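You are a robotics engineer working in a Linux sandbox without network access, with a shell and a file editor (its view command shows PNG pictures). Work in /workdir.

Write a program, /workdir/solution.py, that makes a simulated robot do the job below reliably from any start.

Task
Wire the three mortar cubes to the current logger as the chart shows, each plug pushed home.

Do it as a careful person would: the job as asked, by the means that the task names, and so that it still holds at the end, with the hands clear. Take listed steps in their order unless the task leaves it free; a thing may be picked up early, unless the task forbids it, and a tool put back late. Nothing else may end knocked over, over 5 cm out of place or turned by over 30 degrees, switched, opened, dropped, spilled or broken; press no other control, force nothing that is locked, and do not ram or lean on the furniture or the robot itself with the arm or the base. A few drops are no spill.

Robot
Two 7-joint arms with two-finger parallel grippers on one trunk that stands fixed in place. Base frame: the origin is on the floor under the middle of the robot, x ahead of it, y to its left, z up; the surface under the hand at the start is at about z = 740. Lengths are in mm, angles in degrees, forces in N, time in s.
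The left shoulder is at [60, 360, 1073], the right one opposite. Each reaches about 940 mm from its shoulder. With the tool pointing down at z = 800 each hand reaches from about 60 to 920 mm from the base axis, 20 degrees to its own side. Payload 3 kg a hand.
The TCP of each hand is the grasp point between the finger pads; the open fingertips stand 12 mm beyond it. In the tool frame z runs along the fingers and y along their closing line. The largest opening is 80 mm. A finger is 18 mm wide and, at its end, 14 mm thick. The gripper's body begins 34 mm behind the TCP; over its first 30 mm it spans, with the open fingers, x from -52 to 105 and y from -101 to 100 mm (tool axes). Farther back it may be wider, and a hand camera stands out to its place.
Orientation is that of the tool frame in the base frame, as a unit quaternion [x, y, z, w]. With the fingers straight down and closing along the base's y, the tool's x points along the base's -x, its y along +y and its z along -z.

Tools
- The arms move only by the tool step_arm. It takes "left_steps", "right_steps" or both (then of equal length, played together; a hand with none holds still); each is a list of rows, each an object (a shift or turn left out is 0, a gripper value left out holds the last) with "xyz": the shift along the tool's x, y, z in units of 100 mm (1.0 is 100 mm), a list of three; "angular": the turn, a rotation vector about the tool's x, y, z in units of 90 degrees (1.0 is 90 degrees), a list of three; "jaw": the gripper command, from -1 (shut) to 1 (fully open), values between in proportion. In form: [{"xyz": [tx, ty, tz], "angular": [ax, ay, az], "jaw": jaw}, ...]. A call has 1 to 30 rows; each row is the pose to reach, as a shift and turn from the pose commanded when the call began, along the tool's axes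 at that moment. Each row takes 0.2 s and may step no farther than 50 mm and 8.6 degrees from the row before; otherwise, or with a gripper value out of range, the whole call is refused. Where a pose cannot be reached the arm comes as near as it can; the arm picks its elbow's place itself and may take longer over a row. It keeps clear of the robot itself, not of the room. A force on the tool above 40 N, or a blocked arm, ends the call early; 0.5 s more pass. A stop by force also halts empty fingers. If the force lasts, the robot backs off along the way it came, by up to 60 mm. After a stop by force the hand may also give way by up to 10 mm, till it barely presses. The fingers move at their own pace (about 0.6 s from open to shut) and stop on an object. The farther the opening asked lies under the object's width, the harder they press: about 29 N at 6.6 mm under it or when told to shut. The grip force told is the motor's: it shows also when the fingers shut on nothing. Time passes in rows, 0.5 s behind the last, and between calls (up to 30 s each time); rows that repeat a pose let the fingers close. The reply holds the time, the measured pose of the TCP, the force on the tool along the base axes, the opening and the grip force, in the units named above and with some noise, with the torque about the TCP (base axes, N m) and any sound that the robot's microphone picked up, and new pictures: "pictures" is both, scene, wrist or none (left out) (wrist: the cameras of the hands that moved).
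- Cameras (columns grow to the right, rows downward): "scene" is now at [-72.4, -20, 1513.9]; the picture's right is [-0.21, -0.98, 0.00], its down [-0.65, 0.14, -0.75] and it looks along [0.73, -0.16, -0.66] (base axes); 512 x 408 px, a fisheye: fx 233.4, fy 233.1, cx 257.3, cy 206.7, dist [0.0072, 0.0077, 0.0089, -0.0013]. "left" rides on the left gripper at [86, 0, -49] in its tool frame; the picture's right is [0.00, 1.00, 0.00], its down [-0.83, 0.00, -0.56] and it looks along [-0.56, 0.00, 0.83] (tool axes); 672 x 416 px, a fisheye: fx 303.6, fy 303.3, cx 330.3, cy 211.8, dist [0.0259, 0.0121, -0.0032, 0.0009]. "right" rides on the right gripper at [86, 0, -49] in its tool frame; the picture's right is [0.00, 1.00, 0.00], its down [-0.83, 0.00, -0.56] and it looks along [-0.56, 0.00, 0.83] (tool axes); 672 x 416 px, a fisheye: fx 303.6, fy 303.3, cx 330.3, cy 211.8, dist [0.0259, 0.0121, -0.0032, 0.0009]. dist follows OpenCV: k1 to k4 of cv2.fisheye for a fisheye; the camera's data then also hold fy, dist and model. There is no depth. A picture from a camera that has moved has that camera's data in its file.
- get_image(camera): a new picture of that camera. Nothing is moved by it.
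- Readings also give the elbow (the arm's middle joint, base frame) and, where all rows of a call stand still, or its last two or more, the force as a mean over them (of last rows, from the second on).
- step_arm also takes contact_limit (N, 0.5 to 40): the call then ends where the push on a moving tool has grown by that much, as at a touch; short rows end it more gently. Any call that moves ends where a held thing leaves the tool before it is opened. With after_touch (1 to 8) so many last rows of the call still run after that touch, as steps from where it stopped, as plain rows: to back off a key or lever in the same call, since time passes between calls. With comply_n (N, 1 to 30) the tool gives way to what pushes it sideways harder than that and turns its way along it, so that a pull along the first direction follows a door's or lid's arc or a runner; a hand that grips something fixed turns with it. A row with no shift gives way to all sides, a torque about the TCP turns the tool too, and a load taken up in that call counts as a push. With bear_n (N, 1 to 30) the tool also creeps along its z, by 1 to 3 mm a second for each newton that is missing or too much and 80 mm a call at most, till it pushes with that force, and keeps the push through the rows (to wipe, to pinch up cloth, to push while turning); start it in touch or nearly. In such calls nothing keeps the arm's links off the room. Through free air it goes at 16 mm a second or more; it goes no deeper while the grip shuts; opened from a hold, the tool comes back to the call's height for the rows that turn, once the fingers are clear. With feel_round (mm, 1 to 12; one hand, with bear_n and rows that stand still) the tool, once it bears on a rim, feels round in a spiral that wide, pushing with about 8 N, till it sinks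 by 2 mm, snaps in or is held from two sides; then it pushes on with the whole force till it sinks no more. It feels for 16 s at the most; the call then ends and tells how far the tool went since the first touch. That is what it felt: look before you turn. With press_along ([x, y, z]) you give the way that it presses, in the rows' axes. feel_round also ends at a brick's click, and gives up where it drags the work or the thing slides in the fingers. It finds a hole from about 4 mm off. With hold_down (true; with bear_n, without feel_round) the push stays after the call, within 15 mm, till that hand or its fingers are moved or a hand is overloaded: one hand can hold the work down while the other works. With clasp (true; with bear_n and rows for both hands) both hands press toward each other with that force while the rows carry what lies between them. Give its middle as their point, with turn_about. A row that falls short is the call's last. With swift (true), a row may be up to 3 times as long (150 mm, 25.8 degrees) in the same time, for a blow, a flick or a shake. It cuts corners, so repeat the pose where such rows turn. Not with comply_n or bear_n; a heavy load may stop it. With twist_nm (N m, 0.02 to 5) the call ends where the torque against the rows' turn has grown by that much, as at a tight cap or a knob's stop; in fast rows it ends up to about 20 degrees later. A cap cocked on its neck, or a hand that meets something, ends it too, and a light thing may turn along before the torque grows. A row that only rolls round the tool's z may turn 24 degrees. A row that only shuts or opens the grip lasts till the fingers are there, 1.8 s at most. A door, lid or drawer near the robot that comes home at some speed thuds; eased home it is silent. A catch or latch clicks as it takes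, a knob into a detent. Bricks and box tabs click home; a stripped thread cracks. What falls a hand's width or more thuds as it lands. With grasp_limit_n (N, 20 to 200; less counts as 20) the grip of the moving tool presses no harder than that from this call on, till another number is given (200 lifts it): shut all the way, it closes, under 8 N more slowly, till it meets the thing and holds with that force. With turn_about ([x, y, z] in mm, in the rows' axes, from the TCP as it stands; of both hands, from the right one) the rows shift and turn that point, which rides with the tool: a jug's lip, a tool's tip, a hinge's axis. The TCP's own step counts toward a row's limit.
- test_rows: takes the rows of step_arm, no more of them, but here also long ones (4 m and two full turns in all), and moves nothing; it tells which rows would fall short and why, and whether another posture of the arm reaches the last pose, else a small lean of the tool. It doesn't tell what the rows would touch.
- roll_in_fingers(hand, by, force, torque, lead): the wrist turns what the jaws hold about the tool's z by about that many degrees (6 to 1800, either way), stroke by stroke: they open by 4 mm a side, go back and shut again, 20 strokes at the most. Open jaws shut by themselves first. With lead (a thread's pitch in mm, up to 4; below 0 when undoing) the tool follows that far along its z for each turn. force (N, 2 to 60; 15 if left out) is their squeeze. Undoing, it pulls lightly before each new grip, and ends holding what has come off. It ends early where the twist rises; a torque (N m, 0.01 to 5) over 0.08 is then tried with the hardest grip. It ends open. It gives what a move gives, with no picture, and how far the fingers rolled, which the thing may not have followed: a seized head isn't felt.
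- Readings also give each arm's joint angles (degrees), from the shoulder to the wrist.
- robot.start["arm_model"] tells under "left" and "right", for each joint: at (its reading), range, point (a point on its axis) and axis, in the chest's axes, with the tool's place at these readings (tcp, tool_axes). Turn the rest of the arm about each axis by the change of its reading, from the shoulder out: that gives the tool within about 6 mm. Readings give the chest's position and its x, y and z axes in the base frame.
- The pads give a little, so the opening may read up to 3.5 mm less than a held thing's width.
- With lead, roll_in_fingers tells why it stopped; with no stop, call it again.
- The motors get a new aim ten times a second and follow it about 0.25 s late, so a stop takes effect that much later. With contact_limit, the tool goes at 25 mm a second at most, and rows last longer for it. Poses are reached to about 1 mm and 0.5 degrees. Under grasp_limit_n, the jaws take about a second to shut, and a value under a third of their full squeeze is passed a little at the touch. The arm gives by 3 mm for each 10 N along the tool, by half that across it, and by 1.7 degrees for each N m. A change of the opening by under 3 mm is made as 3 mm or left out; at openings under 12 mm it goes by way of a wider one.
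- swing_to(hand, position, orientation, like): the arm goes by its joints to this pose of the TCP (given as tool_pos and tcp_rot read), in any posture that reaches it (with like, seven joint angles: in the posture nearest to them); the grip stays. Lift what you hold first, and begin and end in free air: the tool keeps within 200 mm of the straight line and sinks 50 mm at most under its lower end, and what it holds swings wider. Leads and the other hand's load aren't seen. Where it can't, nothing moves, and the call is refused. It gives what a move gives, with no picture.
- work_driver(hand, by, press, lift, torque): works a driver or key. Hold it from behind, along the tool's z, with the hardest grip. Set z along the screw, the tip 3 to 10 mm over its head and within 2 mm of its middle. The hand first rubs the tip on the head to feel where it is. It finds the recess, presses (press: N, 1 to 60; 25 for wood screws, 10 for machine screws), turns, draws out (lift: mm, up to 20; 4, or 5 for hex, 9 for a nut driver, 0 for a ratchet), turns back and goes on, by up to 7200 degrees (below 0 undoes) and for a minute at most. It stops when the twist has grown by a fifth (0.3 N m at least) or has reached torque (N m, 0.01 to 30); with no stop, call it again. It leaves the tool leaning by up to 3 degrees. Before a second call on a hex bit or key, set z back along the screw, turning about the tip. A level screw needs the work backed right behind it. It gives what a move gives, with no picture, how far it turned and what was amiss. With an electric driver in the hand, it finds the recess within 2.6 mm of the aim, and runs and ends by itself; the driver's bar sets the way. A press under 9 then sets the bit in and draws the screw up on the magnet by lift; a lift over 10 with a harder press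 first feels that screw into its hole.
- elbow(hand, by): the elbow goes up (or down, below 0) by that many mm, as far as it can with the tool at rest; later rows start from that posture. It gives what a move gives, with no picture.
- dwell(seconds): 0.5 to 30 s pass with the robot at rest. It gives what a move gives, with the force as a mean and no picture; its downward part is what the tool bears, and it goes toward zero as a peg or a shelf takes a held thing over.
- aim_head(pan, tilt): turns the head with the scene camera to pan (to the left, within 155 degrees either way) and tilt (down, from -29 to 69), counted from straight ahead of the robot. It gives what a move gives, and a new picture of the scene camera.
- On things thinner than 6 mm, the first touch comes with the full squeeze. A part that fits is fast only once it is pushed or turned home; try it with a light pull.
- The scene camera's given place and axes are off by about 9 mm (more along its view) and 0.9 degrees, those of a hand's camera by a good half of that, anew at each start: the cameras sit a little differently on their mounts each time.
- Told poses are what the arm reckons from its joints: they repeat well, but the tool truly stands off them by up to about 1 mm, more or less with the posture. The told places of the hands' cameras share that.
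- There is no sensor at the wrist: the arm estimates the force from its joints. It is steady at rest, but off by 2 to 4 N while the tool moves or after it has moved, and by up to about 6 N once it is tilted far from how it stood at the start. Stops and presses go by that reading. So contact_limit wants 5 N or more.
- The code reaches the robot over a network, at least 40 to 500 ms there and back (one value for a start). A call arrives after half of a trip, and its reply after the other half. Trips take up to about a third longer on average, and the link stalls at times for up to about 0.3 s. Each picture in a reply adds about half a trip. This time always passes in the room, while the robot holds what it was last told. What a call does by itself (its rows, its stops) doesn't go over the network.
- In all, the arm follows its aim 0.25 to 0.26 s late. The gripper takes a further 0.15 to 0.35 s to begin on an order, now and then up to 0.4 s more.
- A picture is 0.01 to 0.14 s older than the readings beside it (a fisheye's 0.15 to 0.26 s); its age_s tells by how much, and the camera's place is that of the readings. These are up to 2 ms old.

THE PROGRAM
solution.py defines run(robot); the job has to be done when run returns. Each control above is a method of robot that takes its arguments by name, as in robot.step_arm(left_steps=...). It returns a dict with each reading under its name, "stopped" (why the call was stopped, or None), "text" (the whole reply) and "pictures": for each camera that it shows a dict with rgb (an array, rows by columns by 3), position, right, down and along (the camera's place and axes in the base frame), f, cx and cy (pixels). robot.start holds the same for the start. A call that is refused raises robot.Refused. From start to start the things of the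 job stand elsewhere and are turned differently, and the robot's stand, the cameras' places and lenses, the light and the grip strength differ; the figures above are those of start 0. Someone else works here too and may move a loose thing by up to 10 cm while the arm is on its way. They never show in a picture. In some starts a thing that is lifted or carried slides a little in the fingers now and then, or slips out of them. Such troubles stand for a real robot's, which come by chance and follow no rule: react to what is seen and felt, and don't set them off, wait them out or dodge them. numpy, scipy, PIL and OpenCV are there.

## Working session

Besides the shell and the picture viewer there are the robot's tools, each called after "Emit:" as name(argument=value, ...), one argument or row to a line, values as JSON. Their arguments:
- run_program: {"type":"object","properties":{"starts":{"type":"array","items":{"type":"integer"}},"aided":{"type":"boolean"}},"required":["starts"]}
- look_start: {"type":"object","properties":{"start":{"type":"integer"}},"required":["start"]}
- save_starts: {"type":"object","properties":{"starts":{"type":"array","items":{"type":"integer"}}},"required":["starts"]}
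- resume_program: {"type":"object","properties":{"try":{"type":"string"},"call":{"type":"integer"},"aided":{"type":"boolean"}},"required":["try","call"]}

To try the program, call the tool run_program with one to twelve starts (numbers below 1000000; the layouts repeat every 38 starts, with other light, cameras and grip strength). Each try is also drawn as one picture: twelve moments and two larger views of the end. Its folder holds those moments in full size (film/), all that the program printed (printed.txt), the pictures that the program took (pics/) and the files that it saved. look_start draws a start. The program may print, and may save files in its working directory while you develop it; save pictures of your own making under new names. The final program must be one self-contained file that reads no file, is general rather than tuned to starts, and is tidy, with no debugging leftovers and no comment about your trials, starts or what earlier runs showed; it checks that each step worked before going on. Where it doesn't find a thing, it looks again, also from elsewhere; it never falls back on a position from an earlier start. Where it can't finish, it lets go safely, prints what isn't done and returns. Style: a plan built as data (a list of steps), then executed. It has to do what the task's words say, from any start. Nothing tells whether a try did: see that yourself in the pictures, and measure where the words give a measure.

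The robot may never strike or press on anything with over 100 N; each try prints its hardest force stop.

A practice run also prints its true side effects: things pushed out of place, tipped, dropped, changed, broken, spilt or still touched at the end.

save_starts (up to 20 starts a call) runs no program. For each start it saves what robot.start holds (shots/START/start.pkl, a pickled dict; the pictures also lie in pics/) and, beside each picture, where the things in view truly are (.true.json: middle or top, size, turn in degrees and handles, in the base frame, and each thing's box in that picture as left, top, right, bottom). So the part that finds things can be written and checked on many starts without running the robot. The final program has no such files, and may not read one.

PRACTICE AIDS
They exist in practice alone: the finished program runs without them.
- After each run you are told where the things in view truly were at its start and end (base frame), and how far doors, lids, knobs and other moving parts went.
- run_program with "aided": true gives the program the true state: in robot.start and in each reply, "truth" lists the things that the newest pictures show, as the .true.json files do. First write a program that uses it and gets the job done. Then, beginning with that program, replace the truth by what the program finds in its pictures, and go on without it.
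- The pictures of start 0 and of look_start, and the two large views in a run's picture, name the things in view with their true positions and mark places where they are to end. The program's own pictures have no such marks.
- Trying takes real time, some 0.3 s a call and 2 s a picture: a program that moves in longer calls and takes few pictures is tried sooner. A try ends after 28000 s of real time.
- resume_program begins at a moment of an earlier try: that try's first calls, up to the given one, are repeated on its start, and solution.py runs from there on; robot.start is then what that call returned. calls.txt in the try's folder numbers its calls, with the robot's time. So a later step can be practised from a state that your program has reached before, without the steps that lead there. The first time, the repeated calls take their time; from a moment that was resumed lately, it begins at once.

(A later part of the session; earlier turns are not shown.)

View /workdir/dev/m0.png

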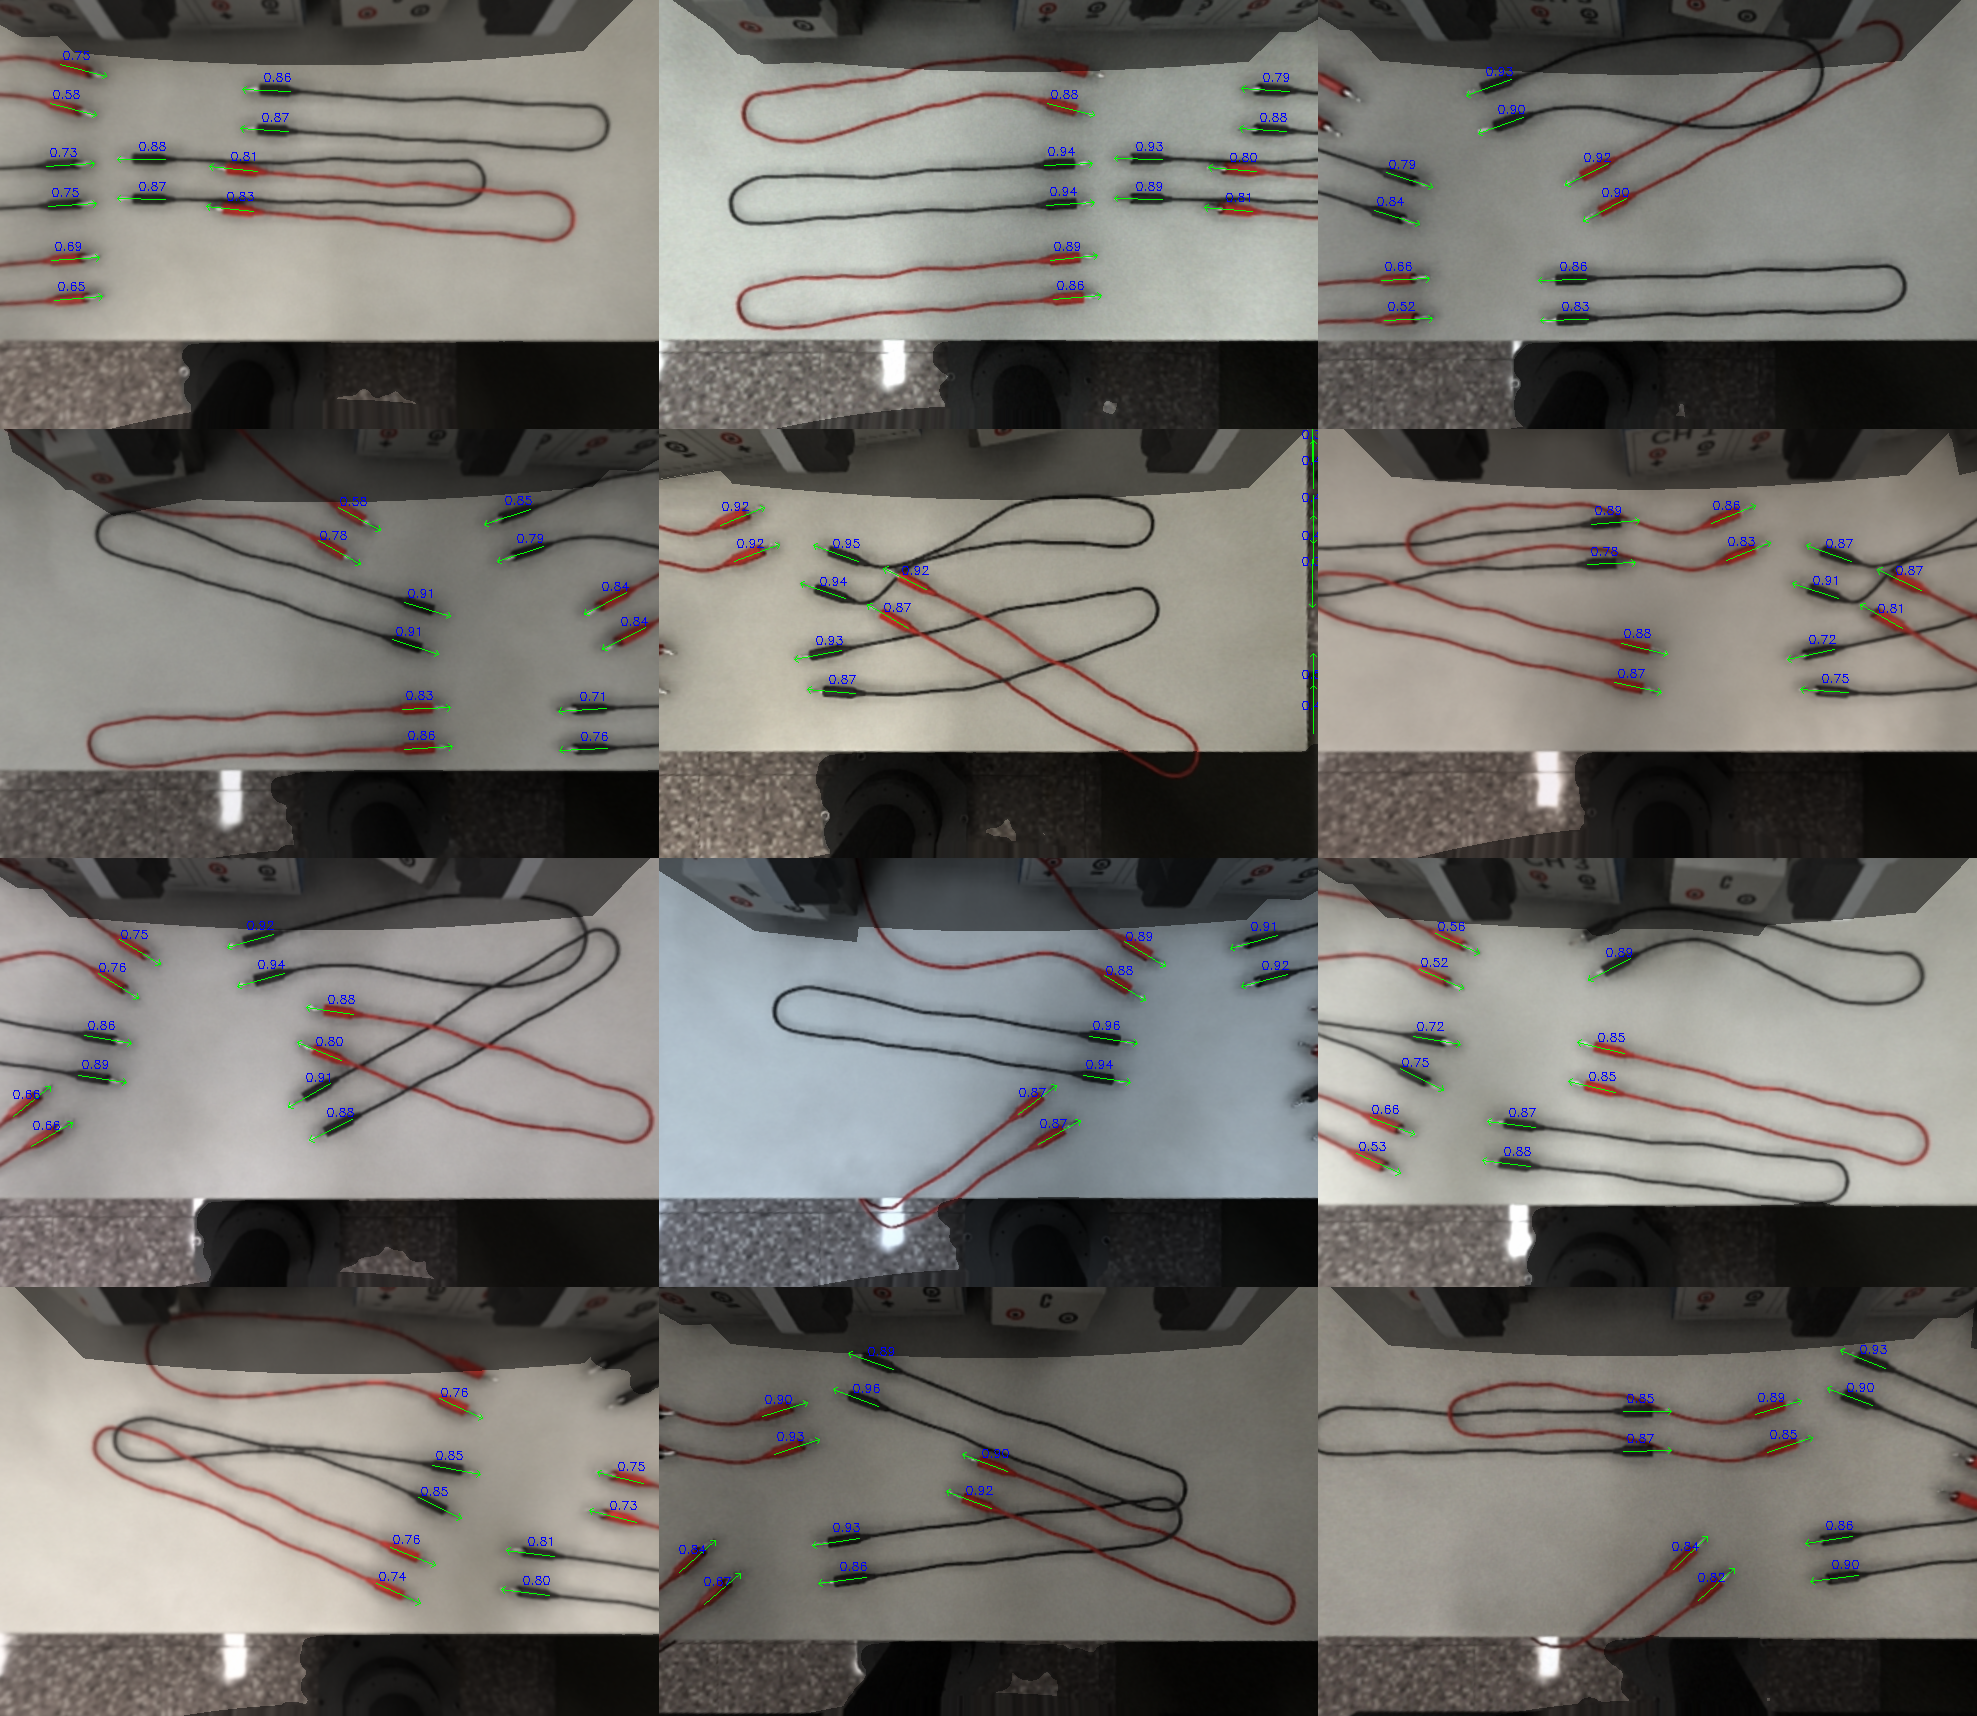

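```bash
cd /workdir && ls -la . src dev runs | head -120 && cat src/a_head.py src/b_rig.py
```

```text
.:
total 52
drwxr-xr-x  8 agent agent  4096 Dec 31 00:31 .
drwxr-xr-x 22 root  root   4096 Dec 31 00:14 ..
drwxr-xr-x  2 agent agent  4096 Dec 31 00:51 dev
drwxr-xr-x  2 agent agent  4096 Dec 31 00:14 pics
drwxr-xr-x 17 agent agent  4096 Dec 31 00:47 runs
drwxr-xr-x 40 agent agent  4096 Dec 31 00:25 shots
-rw-r--r--  1 agent agent 18666 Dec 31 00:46 solution.py
drwxr-xr-x  2 agent agent  4096 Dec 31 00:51 src
drwxr-xr-x  3 agent agent  4096 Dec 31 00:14 start0

dev:
total 12940
drwxr-xr-x 2 agent agent    4096 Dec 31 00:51 .
drwxr-xr-x 8 agent agent    4096 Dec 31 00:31 ..
-rw-r--r-- 1 agent agent    1619 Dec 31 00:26 base.py
-rw-r--r-- 1 agent agent     618 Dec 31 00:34 cal0.pkl
-rw-r--r-- 1 agent agent     618 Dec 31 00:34 cal17.pkl
-rw-r--r-- 1 agent agent     666 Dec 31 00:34 cal19.pkl
-rw-r--r-- 1 agent agent     618 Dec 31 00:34 cal25.pkl
-rw-r--r-- 1 agent agent     618 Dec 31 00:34 cal31.pkl
-rw-r--r-- 1 agent agent     618 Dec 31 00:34 cal5.pkl
-rw-r--r-- 1 agent agent    1355 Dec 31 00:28 cam.py
-rw-r--r-- 1 agent agent     378 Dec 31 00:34 dbg.py
-rw-r--r-- 1 agent agent     979 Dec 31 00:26 e1.py
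-rw-r--r-- 1 agent agent    1957 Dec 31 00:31 e2.py
-rw-r--r-- 1 agent agent    2903 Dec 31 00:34 e3.py
-rw-r--r-- 1 agent agent    1531 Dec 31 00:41 e4.py
-rw-r--r-- 1 agent agent    3159 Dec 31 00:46 e5.py
-rw-r--r-- 1 agent agent     588 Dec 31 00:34 lib.py
-rw-r--r-- 1 agent agent 3497075 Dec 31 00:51 m0.png
-rw-r--r-- 1 agent agent 4187698 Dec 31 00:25 m1.png
-rw-r--r-- 1 agent agent     696 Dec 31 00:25 mont.py
-rw-r--r-- 1 agent agent     935 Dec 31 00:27 show.py
-rw-r--r-- 1 agent agent     382 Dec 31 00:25 t1.py
-rw-r--r-- 1 agent agent     247 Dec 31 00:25 t2.py
-rw-r--r-- 1 agent agent    1206 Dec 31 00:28 t3.py
-rw-r--r-- 1 agent agent    1079 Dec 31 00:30 t4.py
-rw-r--r-- 1 agent agent    1409 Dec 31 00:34 t5.py
-rw-r--r-- 1 agent agent    1771 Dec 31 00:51 t6.py
-rw-r--r-- 1 agent agent 2145496 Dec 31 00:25 v_left.png
-rw-r--r-- 1 agent agent 1614014 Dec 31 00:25 v_right.png
-rw-r--r-- 1 agent agent 1690678 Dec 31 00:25 v_scene.png
-rw-r--r-- 1 agent agent     387 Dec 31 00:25 view.py

runs:
total 68
drwxr-xr-x 17 agent agent 4096 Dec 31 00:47 .
drwxr-xr-x  8 agent agent 4096 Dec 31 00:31 ..
drwxr-xr-x  4 agent agent 4096 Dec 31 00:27 003_start0
drwxr-xr-x  4 agent agent 4096 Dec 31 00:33 004_start0
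drwxr-xr-x  4 agent agent 4096 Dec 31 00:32 004_start17
drwxr-xr-x  4 agent agent 4096 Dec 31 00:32 004_start19
drwxr-xr-x  4 agent agent 4096 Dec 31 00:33 004_start25
drwxr-xr-x  4 agent agent 4096 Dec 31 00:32 004_start31
drwxr-xr-x  4 agent agent 4096 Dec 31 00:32 004_start5
drwxr-xr-x  4 agent agent 4096 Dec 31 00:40 005_start0
drwxr-xr-x  4 agent agent 4096 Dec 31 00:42 006_start17
drwxr-xr-x  4 agent agent 4096 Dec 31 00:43 006_start5
drwxr-xr-x  4 agent agent 4096 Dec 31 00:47 007_start0
drwxr-xr-x  4 agent agent 4096 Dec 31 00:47 007_start19
drwxr-xr-x  4 agent agent 4096 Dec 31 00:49 007_start26
drwxr-xr-x  4 agent agent 4096 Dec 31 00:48 007_start31
drwxr-xr-x  4 agent agent 4096 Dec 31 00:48 007_start4

src:
total 40
drwxr-xr-x 2 agent agent 4096 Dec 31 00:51 .
drwxr-xr-x 8 agent agent 4096 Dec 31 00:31 ..
-rw-r--r-- 1 agent agent 4316 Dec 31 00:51 a_head.py
-rw-r--r-- 1 agent agent 4969 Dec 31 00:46 b_rig.py
-rw-r--r-- 1 agent agent 6146 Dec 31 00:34 c_sockets.py
-rw-r--r-- 1 agent agent 6872 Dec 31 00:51 d_plugs.py
import itertools
import math

import cv2
import numpy as np
from scipy import ndimage, optimize
from scipy.spatial.transform import Rotation

HANDS = ("left", "right")
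SIDE = {"left": 1.0, "right": -1.0}
TABLE_Z = 740.0
UP = np.array([0.0, 0.0, 1.0])


# ---------------------------------------------------------------- geometry

def unit(v):
    v = np.asarray(v, float)
    return v / np.maximum(np.linalg.norm(v, axis=-1, keepdims=True), 1e-9)


def heading(yaw):
    """The level direction that is turned by yaw degrees from the base's x."""
    return np.array([math.cos(math.radians(yaw)), math.sin(math.radians(yaw)), 0.0])


def yaw_of(v):
    return math.degrees(math.atan2(v[1], v[0]))


def wrap(angle):
    return (angle + 180.0) % 360.0 - 180.0


def tool_axes(yaw=0.0, tilt=0.0, roll=0.0):
    """Fingers down, facing along yaw with the camera behind; tilt puts the fingertips ahead."""
    return Rotation.from_euler("ZYX", [yaw, -tilt, roll], degrees=True).as_matrix() @ np.diag([-1.0, 1.0, -1.0])


def angles_of(axes):
    yaw, pitch, roll = Rotation.from_matrix(axes @ np.diag([-1.0, 1.0, -1.0])).as_euler("ZYX", degrees=True)
    return np.array([yaw, -pitch, roll])


class View:
    """A fisheye picture with its camera; mount is the correction of the camera's seat (mm, radians)."""

    def __init__(self, data, hand=None, mount=None):
        self.hand = hand
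        self.rgb = np.ascontiguousarray(data["rgb"])
        u, _, v = np.linalg.svd(np.array([data["right"], data["down"], data["along"]], float).T)
        self.told = (np.array(data["position"], float), u @ v)
        self.f = np.array([data["f"], data["fy"]], float)
        self.c = np.array([data["cx"], data["cy"]], float)
        self.k = np.array(data["dist"], float)
        self.seat(np.zeros(6) if mount is None else mount)

    def seat(self, mount):
        position, axes = self.told
        self.position = position + axes @ mount[:3]
        self.axes = axes @ Rotation.from_rotvec(mount[3:]).as_matrix()

    def _stretch(self, angle):
        a = angle * angle
        return 1 + a * (self.k[0] + a * (self.k[1] + a * (self.k[2] + a * self.k[3])))

    def project(self, points):
        q = (np.asarray(points, float) - self.position) @ self.axes
        radius = np.maximum(np.hypot(q[..., 0], q[..., 1]), 1e-9)
        angle = np.arctan2(radius, q[..., 2])
        return q[..., :2] * (angle * self._stretch(angle) / radius)[..., None] * self.f + self.c

    def ray(self, pixels):
        m = (np.asarray(pixels, float) - self.c) / self.f
        bent = np.maximum(np.linalg.norm(m, axis=-1), 1e-9)
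        angle = bent
        for _ in range(8):
            angle = bent / self._stretch(angle)
        return np.concatenate([m * (np.sin(angle) / bent)[..., None], np.cos(angle)[..., None]], -1) @ self.axes.T

    def meet(self, pixels, point, normal):
        """Where the pixels' rays meet a plane."""
        rays = self.ray(pixels)
        return self.position + rays * (((point - self.position) @ normal) / (rays @ normal))[..., None]

    def inside(self, pixels, margin=2.0):
        height, width = self.rgb.shape[:2]
        x, y = pixels[..., 0], pixels[..., 1]
        in_circle = np.hypot(x - self.c[0], y - self.c[1]) < 0.5 * width - 12.0
        return in_circle & (x > margin) & (y > margin) & (x < width - 1 - margin) & (y < height - 1 - margin)

    def behind_fingers(self, points):
        """Whether points lie in the part of the picture that the hand's own fingers can cover."""
        pixels = self.project(points) - self.c
        aside = np.abs(pixels[..., 0])
        return (pixels[..., 1] > 78.0 + 1.4 * np.maximum(aside - 190.0, 0.0))

    def sample(self, points):
        """The colours seen at a 2-D array of points, and which of the points are in the picture."""
        pixels = self.project(points).astype(np.float32)
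        colours = cv2.remap(self.rgb.astype(np.float32), pixels[..., 0], pixels[..., 1], cv2.INTER_LINEAR,
                            borderMode=cv2.BORDER_REPLICATE)
        return colours, self.inside(pixels)


def grid(origin, row_step, column_step, rows, columns):
    return (np.asarray(origin, float) + np.arange(rows)[:, None, None] * np.asarray(row_step, float)
            + np.arange(columns)[None, :, None] * np.asarray(column_step, float))


# ---------------------------------------------------------------- motion

class Rig:
    """The robot with its latest readings; poses are (position, (yaw, tilt, roll)) in the base frame."""

    def __init__(self, robot):
        self.robot = robot
        self.state = robot.start
        self.mount = {hand: np.zeros(6) for hand in HANDS}
        self.aim = {hand: (self.position(hand), self.axes(hand)) for hand in HANDS}

    def call(self, name, **arguments):
        reply = getattr(self.robot, name)(**arguments)
        if "left_tool_pos" in reply:
            self.state = reply
        return reply

    def position(self, hand):
        return np.array(self.state[hand + "_tool_pos"], float)

    def axes(self, hand):
        return Rotation.from_quat(self.state[hand + "_tcp_rot"]).as_matrix()

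    def width(self, hand):
        return float(self.state[hand + "_gripper_width"])

    def force(self, hand):
        return np.array(self.state[hand + "_contact_force"], float)

    def _poses(self, hand, path, step):
        """Poses a row apart along a path; a position or angles of None stay as they were."""
        position, angles = self.aim[hand][0], angles_of(self.aim[hand][1])
        poses = []
        for goal, turn in path:
            goal = position if goal is None else np.asarray(goal, float)
            turn = angles if turn is None else np.asarray(turn, float)
            count = max(1, math.ceil(np.linalg.norm(goal - position) / step),
                        math.ceil(np.linalg.norm(turn - angles) / 7.5))
            for share in np.arange(1, count + 1) / count:
                poses.append((position + share * (goal - position), tool_axes(*(angles + share * (turn - angles)))))
            position, angles = goal, turn
        return poses

    def _rows(self, hand, poses, opening):
        position, axes = self.aim[hand]
        rows = [{"xyz": ((goal - position) @ axes / 100.0).tolist(),
                 "angular": (Rotation.from_matrix(axes.T @ turned).as_rotvec(degrees=True) / 90.0).tolist()}
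                for goal, turned in poses]
        return rows if opening is None else [dict(row, jaw=opening / 40.0 - 1.0) for row in rows]

    def _follow(self, hand, pose, lost):
        """Keeps track of the commanded pose, which rows count from, leaning on the measured one."""
        position, axes = pose
        share = 1.0 if lost else 0.3 if np.linalg.norm(self.force(hand)) < 5.0 else 0.0
        if share and np.linalg.norm(self.position(hand) - position) > 3.0:
            share = 1.0
        slip = Rotation.from_matrix(axes.T @ self.axes(hand)).as_rotvec()
        self.aim[hand] = (position + share * (self.position(hand) - position),
                          axes @ Rotation.from_rotvec(share * slip).as_matrix())

    def go(self, paths, step=42.0, opening=None, rest=0, look=False, **options):
        """Moves one or both hands along their paths, then rests for some rows; gives the last reply."""
        poses = {hand: self._poses(hand, path, step) for hand, path in paths.items()}
        count = max(map(len, poses.values())) + rest + (1 if look else 0)
        poses = {hand: some + some[-1:] * (count - len(some)) for hand, some in poses.items()}
        turning = any(turn is not None for path in paths.values() for _, turn in path)
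        size = 20 if turning else 30
        for first in range(0, count, size):
            part = {hand: some[first:first + size] for hand, some in poses.items()}
            rows = {hand + "_steps": self._rows(hand, some, opening) for hand, some in part.items()}
            pictures = "wrist" if look and first + size >= count else "none"
            reply = self.call("step_arm", pictures=pictures, **rows, **options)
            for hand, some in part.items():
                self._follow(hand, some[-1], lost=bool(reply["stopped"]) or "bear_n" in options)
            if reply["stopped"]:
                break
        return reply

    def move(self, hand, position=None, angles=None, **options):
        return self.go({hand: [(position, angles)]}, **options)

    def shift(self, hand, by, **options):
        return self.move(hand, self.aim[hand][0] + by, **options)

    def press(self, hand, along, force, rows, **options):
        """Lets the tool creep along a direction till it bears with that force."""
        along = (unit(along) @ self.aim[hand][1]).tolist()
        return self.move(hand, rest=rows - 1, bear_n=force, press_along=along, **options)

    def view(self, hand, reply=None):
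        if reply is None or hand not in reply["pictures"]:
            reply = self.call("get_image", camera=hand)
        return View(reply["pictures"][hand], hand, self.mount[hand])

    def look(self, poses, **options):
        """Brings hands to their poses and gives their cameras' views."""
        reply = self.go({hand: [pose] for hand, pose in poses.items()}, look=True, **options)
        return [self.view(hand, reply) for hand in poses]
```

```bash
cd /workdir && cat src/c_sockets.py src/d_plugs.py
```

```text
# ---------------------------------------------------------------- sockets

RING_EDGES = (2.2, 4.3, 8.0)    # radii of a socket's hole and of its coloured ring
PAIR_GAP = 44.0                 # from a red socket to its black neighbour


def ring_pattern(radius, blur):
    hole, inner, outer = (0.5 + 0.5 * np.tanh((radius - edge) / blur) for edge in RING_EDGES)
    return hole - inner + outer


def fit_ring(view, centre, yaw=0.0):
    """Fits a socket's ring near a point of an upright face; gives its place, colour and the fit's quality."""
    reach = RING_EDGES[2] + 2.5
    across = heading(yaw + 90)
    corners = view.project([centre + reach * (a * across + b * UP) for a in (-1, 1) for b in (-1, 1)])
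    if not view.inside(corners).all():
        return None
    (x0, y0), (x1, y1) = corners.min(0).astype(int), corners.max(0).astype(int) + 1
    pixels = np.stack(np.meshgrid(np.arange(x0, x1 + 1), np.arange(y0, y1 + 1)), -1).reshape(-1, 2)
    pixels = pixels[np.linalg.norm(view.meet(pixels, centre, heading(yaw)) - centre, axis=1) < reach]
    if len(pixels) < 60:
        return None
    colours = view.rgb[pixels[:, 1], pixels[:, 0]].astype(float)
    rays = view.ray(pixels)

    def radii(p):
        middle, normal = centre + p[0] * across + p[1] * UP, heading(yaw + 10 * p[3])
        hits = view.position + rays * (((middle - view.position) @ normal) / (rays @ normal))[:, None]
        return np.linalg.norm(hits - middle, axis=1) / p[2]

    shade = colours[:, 1] - colours[:, 1].mean()
    shade /= shade.std() + 1e-6

    def misfit(p):
        pattern = ring_pattern(radii(p), 0.2 + abs(p[4]))
        pattern = (pattern - pattern.mean()) / (pattern.std() + 1e-6)
        return np.append(pattern - shade, 0.3 * p[3])

    fit = optimize.least_squares(misfit, [0, 0, 1, 0, 0.6], max_nfev=15, xtol=1e-3, ftol=1e-3)
    radius = radii(fit.x)
    band, around = colours[(radius > 5.0) & (radius < 7.3)], colours[radius > 8.8]
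    if min(len(band), len(around)) < 5 or not 0.7 < fit.x[2] < 1.4:
        return None
    tint = np.median(band, 0) / np.maximum(np.median(around, 0), 1)
    middle = centre + fit.x[0] * across + fit.x[1] * UP
    return {"view": view, "pixel": view.project(middle), "red": tint[0] > tint[1] + 0.2,
            "place": view.position + (middle - view.position) / fit.x[2],
            "quality": 1 - np.mean(fit.fun[:-1] ** 2) / 2 if tint[1] < 0.75 else 0.0}


def find_rings(view):
    """All socket rings in a view, sought on upright planes at a series of distances."""
    template = ring_pattern(np.hypot(*np.mgrid[-10:11, -10:11]), 0.9).astype(np.float32)
    found = []
    for distance in 90.0 * 1.13 ** np.arange(12):
        half = int(1.2 * distance)
        origin = np.array([view.position[0] + distance, view.position[1] + half, TABLE_Z + 95])
        points = grid(origin, -UP, (0, -1, 0), 85, 2 * half)
        colours, seen = view.sample(points)
        score = cv2.matchTemplate(np.ascontiguousarray(colours[..., 1]), template, cv2.TM_CCOEFF_NORMED)
        peaks = (score > 0.55) & (score == ndimage.maximum_filter(score, 11)) & seen[10:-10, 10:-10]
        found += [(score[r, c], points[r + 10, c + 10]) for r, c in zip(*np.nonzero(peaks))]
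    rings, tried = [], []
    for _, centre in sorted(found, key=lambda item: -item[0])[:80]:
        pixel = view.project(centre)
        if all(np.linalg.norm(pixel - other) > 5 for other in tried):
            tried.append(pixel)
            ring = fit_ring(view, centre)
            if ring and ring["quality"] > 0.8:
                rings.append(ring)
    return rings


def ring_pairs(rings):
    """Red rings with their black neighbours, placed in depth by the gap between them."""
    pairs = []
    for red, black in itertools.product([r for r in rings if r["red"]], [r for r in rings if not r["red"]]):
        gap = red["place"] - black["place"]
        if abs(gap[1] - PAIR_GAP) < 14 and abs(gap[0]) < 25 and abs(gap[2]) < 14:
            view = red["view"]
            rays = view.ray([red["pixel"], black["pixel"]])
            spots = rays / rays[:, :1]
            places = view.position + spots * PAIR_GAP / np.linalg.norm(spots[0] - spots[1])
            pairs.append({"rings": (red, black), "places": places})
    return pairs


def triangulate(sightings):
    """The point nearest to the rays of (view, pixel) sightings."""
    matrix, vector = np.zeros((3, 3)), np.zeros(3)
    for view, pixel in sightings:
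        ray = view.ray(pixel)
        across = np.eye(3) - np.outer(ray, ray)
        matrix, vector = matrix + across, vector + across @ view.position
    return np.linalg.lstsq(matrix, vector, rcond=None)[0]


def adjust(tracks, places, mounts):
    """Fits the rings' places and both cameras' seats to all sightings; each view may be off a little."""
    views = list({id(ring["view"]): ring["view"] for track in tracks for ring in track}.values())
    seen = [[(i, ring["pixel"]) for i, track in enumerate(tracks) for ring in track if ring["view"] is view]
            for view in views]
    seen = [(np.array([i for i, _ in some]), np.array([pixel for _, pixel in some])) for some in seen]
    seat_spread = np.array([4.0] * 3 + [0.007] * 3)
    view_spread = np.array([0.25] * 3 + [0.0006] * 3)
    size = 3 * len(tracks)

    def misfit(x):
        points, seats, slips = x[:size].reshape(-1, 3), x[size:size + 12].reshape(2, 6), x[size + 12:].reshape(-1, 6)
        errors = []
        for view, (numbers, pixels), slip in zip(views, seen, slips):
            view.seat(seats[HANDS.index(view.hand)] * seat_spread + slip * view_spread)
            error = (view.project(points[numbers]) - pixels) / 0.2
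            errors.append((error / (1 + np.sum(error ** 2, 1, keepdims=True) / 9) ** 0.25).ravel())
        return np.concatenate(errors + [x[size:]])

    start = np.concatenate([np.ravel(places)] + [mounts[hand] / seat_spread for hand in HANDS]
                           + [np.zeros(6 * len(views))])
    x = optimize.least_squares(misfit, start, max_nfev=25, ftol=1e-4).x
    misfit(x)
    return x[:size].reshape(-1, 3), dict(zip(HANDS, x[size:size + 12].reshape(2, 6) * seat_spread))


# ---------------------------------------------------------------- leads

COLOURS = ("red", "black")
PLUG_RADIUS = 5.5
PLUG_Z = TABLE_Z + PLUG_RADIUS
BODY_LENGTH = 30.0              # a plug's place is the middle of its body
PIN_LENGTH = 18.0
CONE_LENGTH = 11.0


class Plan:
    """A view laid flat on the table, with how red and how black each spot is against the top."""

    def __init__(self, view, low, high, hidden=(), cell=1.0):
        self.view, self.cell, self.low = view, cell, np.array(low[:2], float)
        rows, columns = ((np.array(high[:2]) - self.low) / cell).astype(int)
        self.points = grid((*self.low, PLUG_Z), (cell, 0, 0), (0, cell, 0), rows, columns)
        rgb, seen = view.sample(self.points)
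        self.rgb = cv2.GaussianBlur(rgb, (0, 0), 0.5 / cell)
        covered = np.zeros(seen.shape, np.uint8)
        for corners in hidden:
            cv2.fillConvexPoly(covered, cv2.convexHull(self.cells(corners)[:, ::-1].round().astype(np.int32)), 1)
        self.seen = seen & (covered == 0) & ~view.behind_fingers(self.points)
        size = int(27 / cell) | 1
        smooth = cv2.GaussianBlur(rgb, (0, 0), 1.5 / cell)
        level = cv2.morphologyEx(smooth[..., 1], cv2.MORPH_CLOSE, cv2.getStructuringElement(cv2.MORPH_ELLIPSE, (size, size)))
        level = np.maximum(cv2.GaussianBlur(level, (0, 0), 2.0 / cell), 1.0)
        bright = np.percentile(level[self.seen], 80) if self.seen.any() else 255.0
        self.table = self.seen & (level > 0.5 * bright)
        bare = self.table & (smooth[..., 1] > 0.9 * level) & (level > 0.8 * bright)
        cast = np.median(smooth[bare][:, 0] / smooth[bare][:, 1]) if bare.any() else 1.0
        green, red = self.rgb[..., 1] / level, self.rgb[..., 0] / (level * cast)
        dark = np.clip((0.85 - green) / 0.45, 0, 1)
        redness = np.clip(((red - green) / (1.02 - np.minimum(green, 0.9)) - 0.15) / 0.2, 0, 1)
        self.shade = green
        self.mask = {"red": dark * redness * self.table, "black": dark * (1 - redness) * self.table}
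        self.dark = dark * self.table

    def cells(self, points):
        """Row and column at which the camera sees these points."""
        eye = self.view.position
        offset = np.asarray(points, float) - eye
        flat = eye[:2] + offset[..., :2] * ((PLUG_Z - eye[2]) / np.minimum(offset[..., 2:], -5.0))
        return (flat - self.low) / self.cell

    def read(self, layer, points):
        cells = self.cells(points)
        return ndimage.map_coordinates(layer, [cells[..., 0], cells[..., 1]], order=1, output=np.float32)


def plug_outline(places, axes, eye):
    """Points just inside and just outside the outlines of plugs as seen from eye, and points on their bodies."""
    sight = unit(places - eye)
    side = unit(np.cross(axes, sight))
    along = np.sum(axes * sight, -1, keepdims=True)
    slant = along / np.sqrt(np.maximum(1 - along ** 2, 0.05))
    half, margin = BODY_LENGTH / 2, 1.4
    flank = [(s, sign * PLUG_RADIUS, 0, sign, 0) for s in np.linspace(-half + 2, half - 2, 7) for sign in (-1, 1)]
    cone = [(-half - s, sign * (4.3 - 0.19 * s), 0, sign, 0) for s in (5.0, 7.5, 10.0) for sign in (-1, 1)]
    front = [(half, w, 1, 0, math.sqrt(PLUG_RADIUS ** 2 - w ** 2)) for w in (-4.2, -3.6, -3.0, 3.0, 3.6, 4.2)]
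    body = [(s, w, 0, 0, 0) for s in np.linspace(-half + 2, half - 2, 5) for w in (-2.5, 0, 2.5)]
    s, w, out_s, out_w, bulge = np.array(flank + cone + front + body).T
    s = s + bulge * np.abs(slant)
    edge = places[..., None, :] + s[..., None] * axes[..., None, :] + w[:, None] * side[..., None, :]
    outward = ((out_s * np.sqrt(1 + slant ** 2))[..., None] * axes[..., None, :]
               + out_w[:, None] * side[..., None, :]) * margin
    count = len(flank + cone + front)
    return (edge - outward)[..., :count, :], (edge + outward)[..., :count, :], edge[..., count:, :]


def plug_score(plan, colour, places, axes):
    """How well plugs of a colour with these places and axes fit a plan: about 1 for a free plug."""
    inner, outer, body = plug_outline(places, axes, plan.view.position)
    own = plan.mask[colour]
    edges = plan.read(own, inner) - plan.read(own, outer)
    filled = 0.6 * plan.read(own, body) + 0.4 * plan.read(plan.dark, body)
    return (0.4 * edges[..., :14].mean(-1) + 0.25 * edges[..., 14:20].mean(-1) + 0.35 * edges[..., 20:].mean(-1)
            - 1.5 * (1 - filled.mean(-1)))


def level_axes(yaws):
    yaws = np.radians(yaws)
    return np.stack([np.cos(yaws), np.sin(yaws), np.zeros_like(yaws)], -1)


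def refine_plug(plan, colour, place, yaw):
    """Climbs from a rough pose of a lying plug to the one that fits best."""
    moves = np.array(list(itertools.product((-1, 0, 1), repeat=3)), float)
    for size in (1.6, 1.6, 0.8, 0.8, 0.4, 0.4, 0.2):
        places = place + size * (1.5 * moves[:, :1] * heading(yaw) + 0.7 * moves[:, 1:2] * heading(yaw + 90))
        yaws = yaw + 2.5 * size * moves[:, 2]
        scores = plug_score(plan, colour, places, level_axes(yaws))
        best = int(np.argmax(scores))
        place, yaw = places[best], yaws[best]
    return {"colour": colour, "place": place, "yaw": wrap(yaw), "score": float(scores[best]), "plan": plan}


def overlap(a, b):
    """Whether two plug fits lie on the same body."""
    offset = a["place"] - b["place"]
    return any(abs(offset @ heading(p["yaw"])) < 24 and abs(offset @ heading(p["yaw"] + 90)) < 8.5 for p in (a, b))


def distinct(plugs):
    kept = []
    for plug in sorted(plugs, key=lambda p: -p["score"]):
        if not any(overlap(plug, other) for other in kept):
            kept.append(plug)
    return kept


def find_plugs(plan, least=0.25):
    """The plugs that lie on the table in a plan."""
    plugs = []
    yaws = np.arange(0.0, 360.0, 10.0)
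    for colour in COLOURS:
        thick = cv2.GaussianBlur(plan.mask[colour].astype(np.float32), (0, 0), 3.0 / plan.cell)
        spacing = int(round(2 / plan.cell))
        seeds = plan.points[::spacing, ::spacing][thick[::spacing, ::spacing] > 0.66]
        if len(seeds) > 1500:
            seeds = seeds[::len(seeds) // 1500 + 1]
        if not len(seeds):
            continue
        scores = plug_score(plan, colour, np.repeat(seeds[:, None], len(yaws), 1),
                            np.repeat(level_axes(yaws)[None], len(seeds), 0))
        tried = []
        for index in np.argsort(-scores, axis=None)[:600]:
            seed, turn = np.unravel_index(index, scores.shape)
            if scores[seed, turn] < least - 0.3 or len(tried) > 40:
                break
            if all(np.linalg.norm(seeds[seed] - place) > 8 or abs(wrap(yaws[turn] - yaw)) > 35 for place, yaw in tried):
                tried.append((seeds[seed], yaws[turn]))
                plugs.append(refine_plug(plan, colour, seeds[seed], yaws[turn]))
    return distinct([plug for plug in plugs if plug["score"] > least])
```

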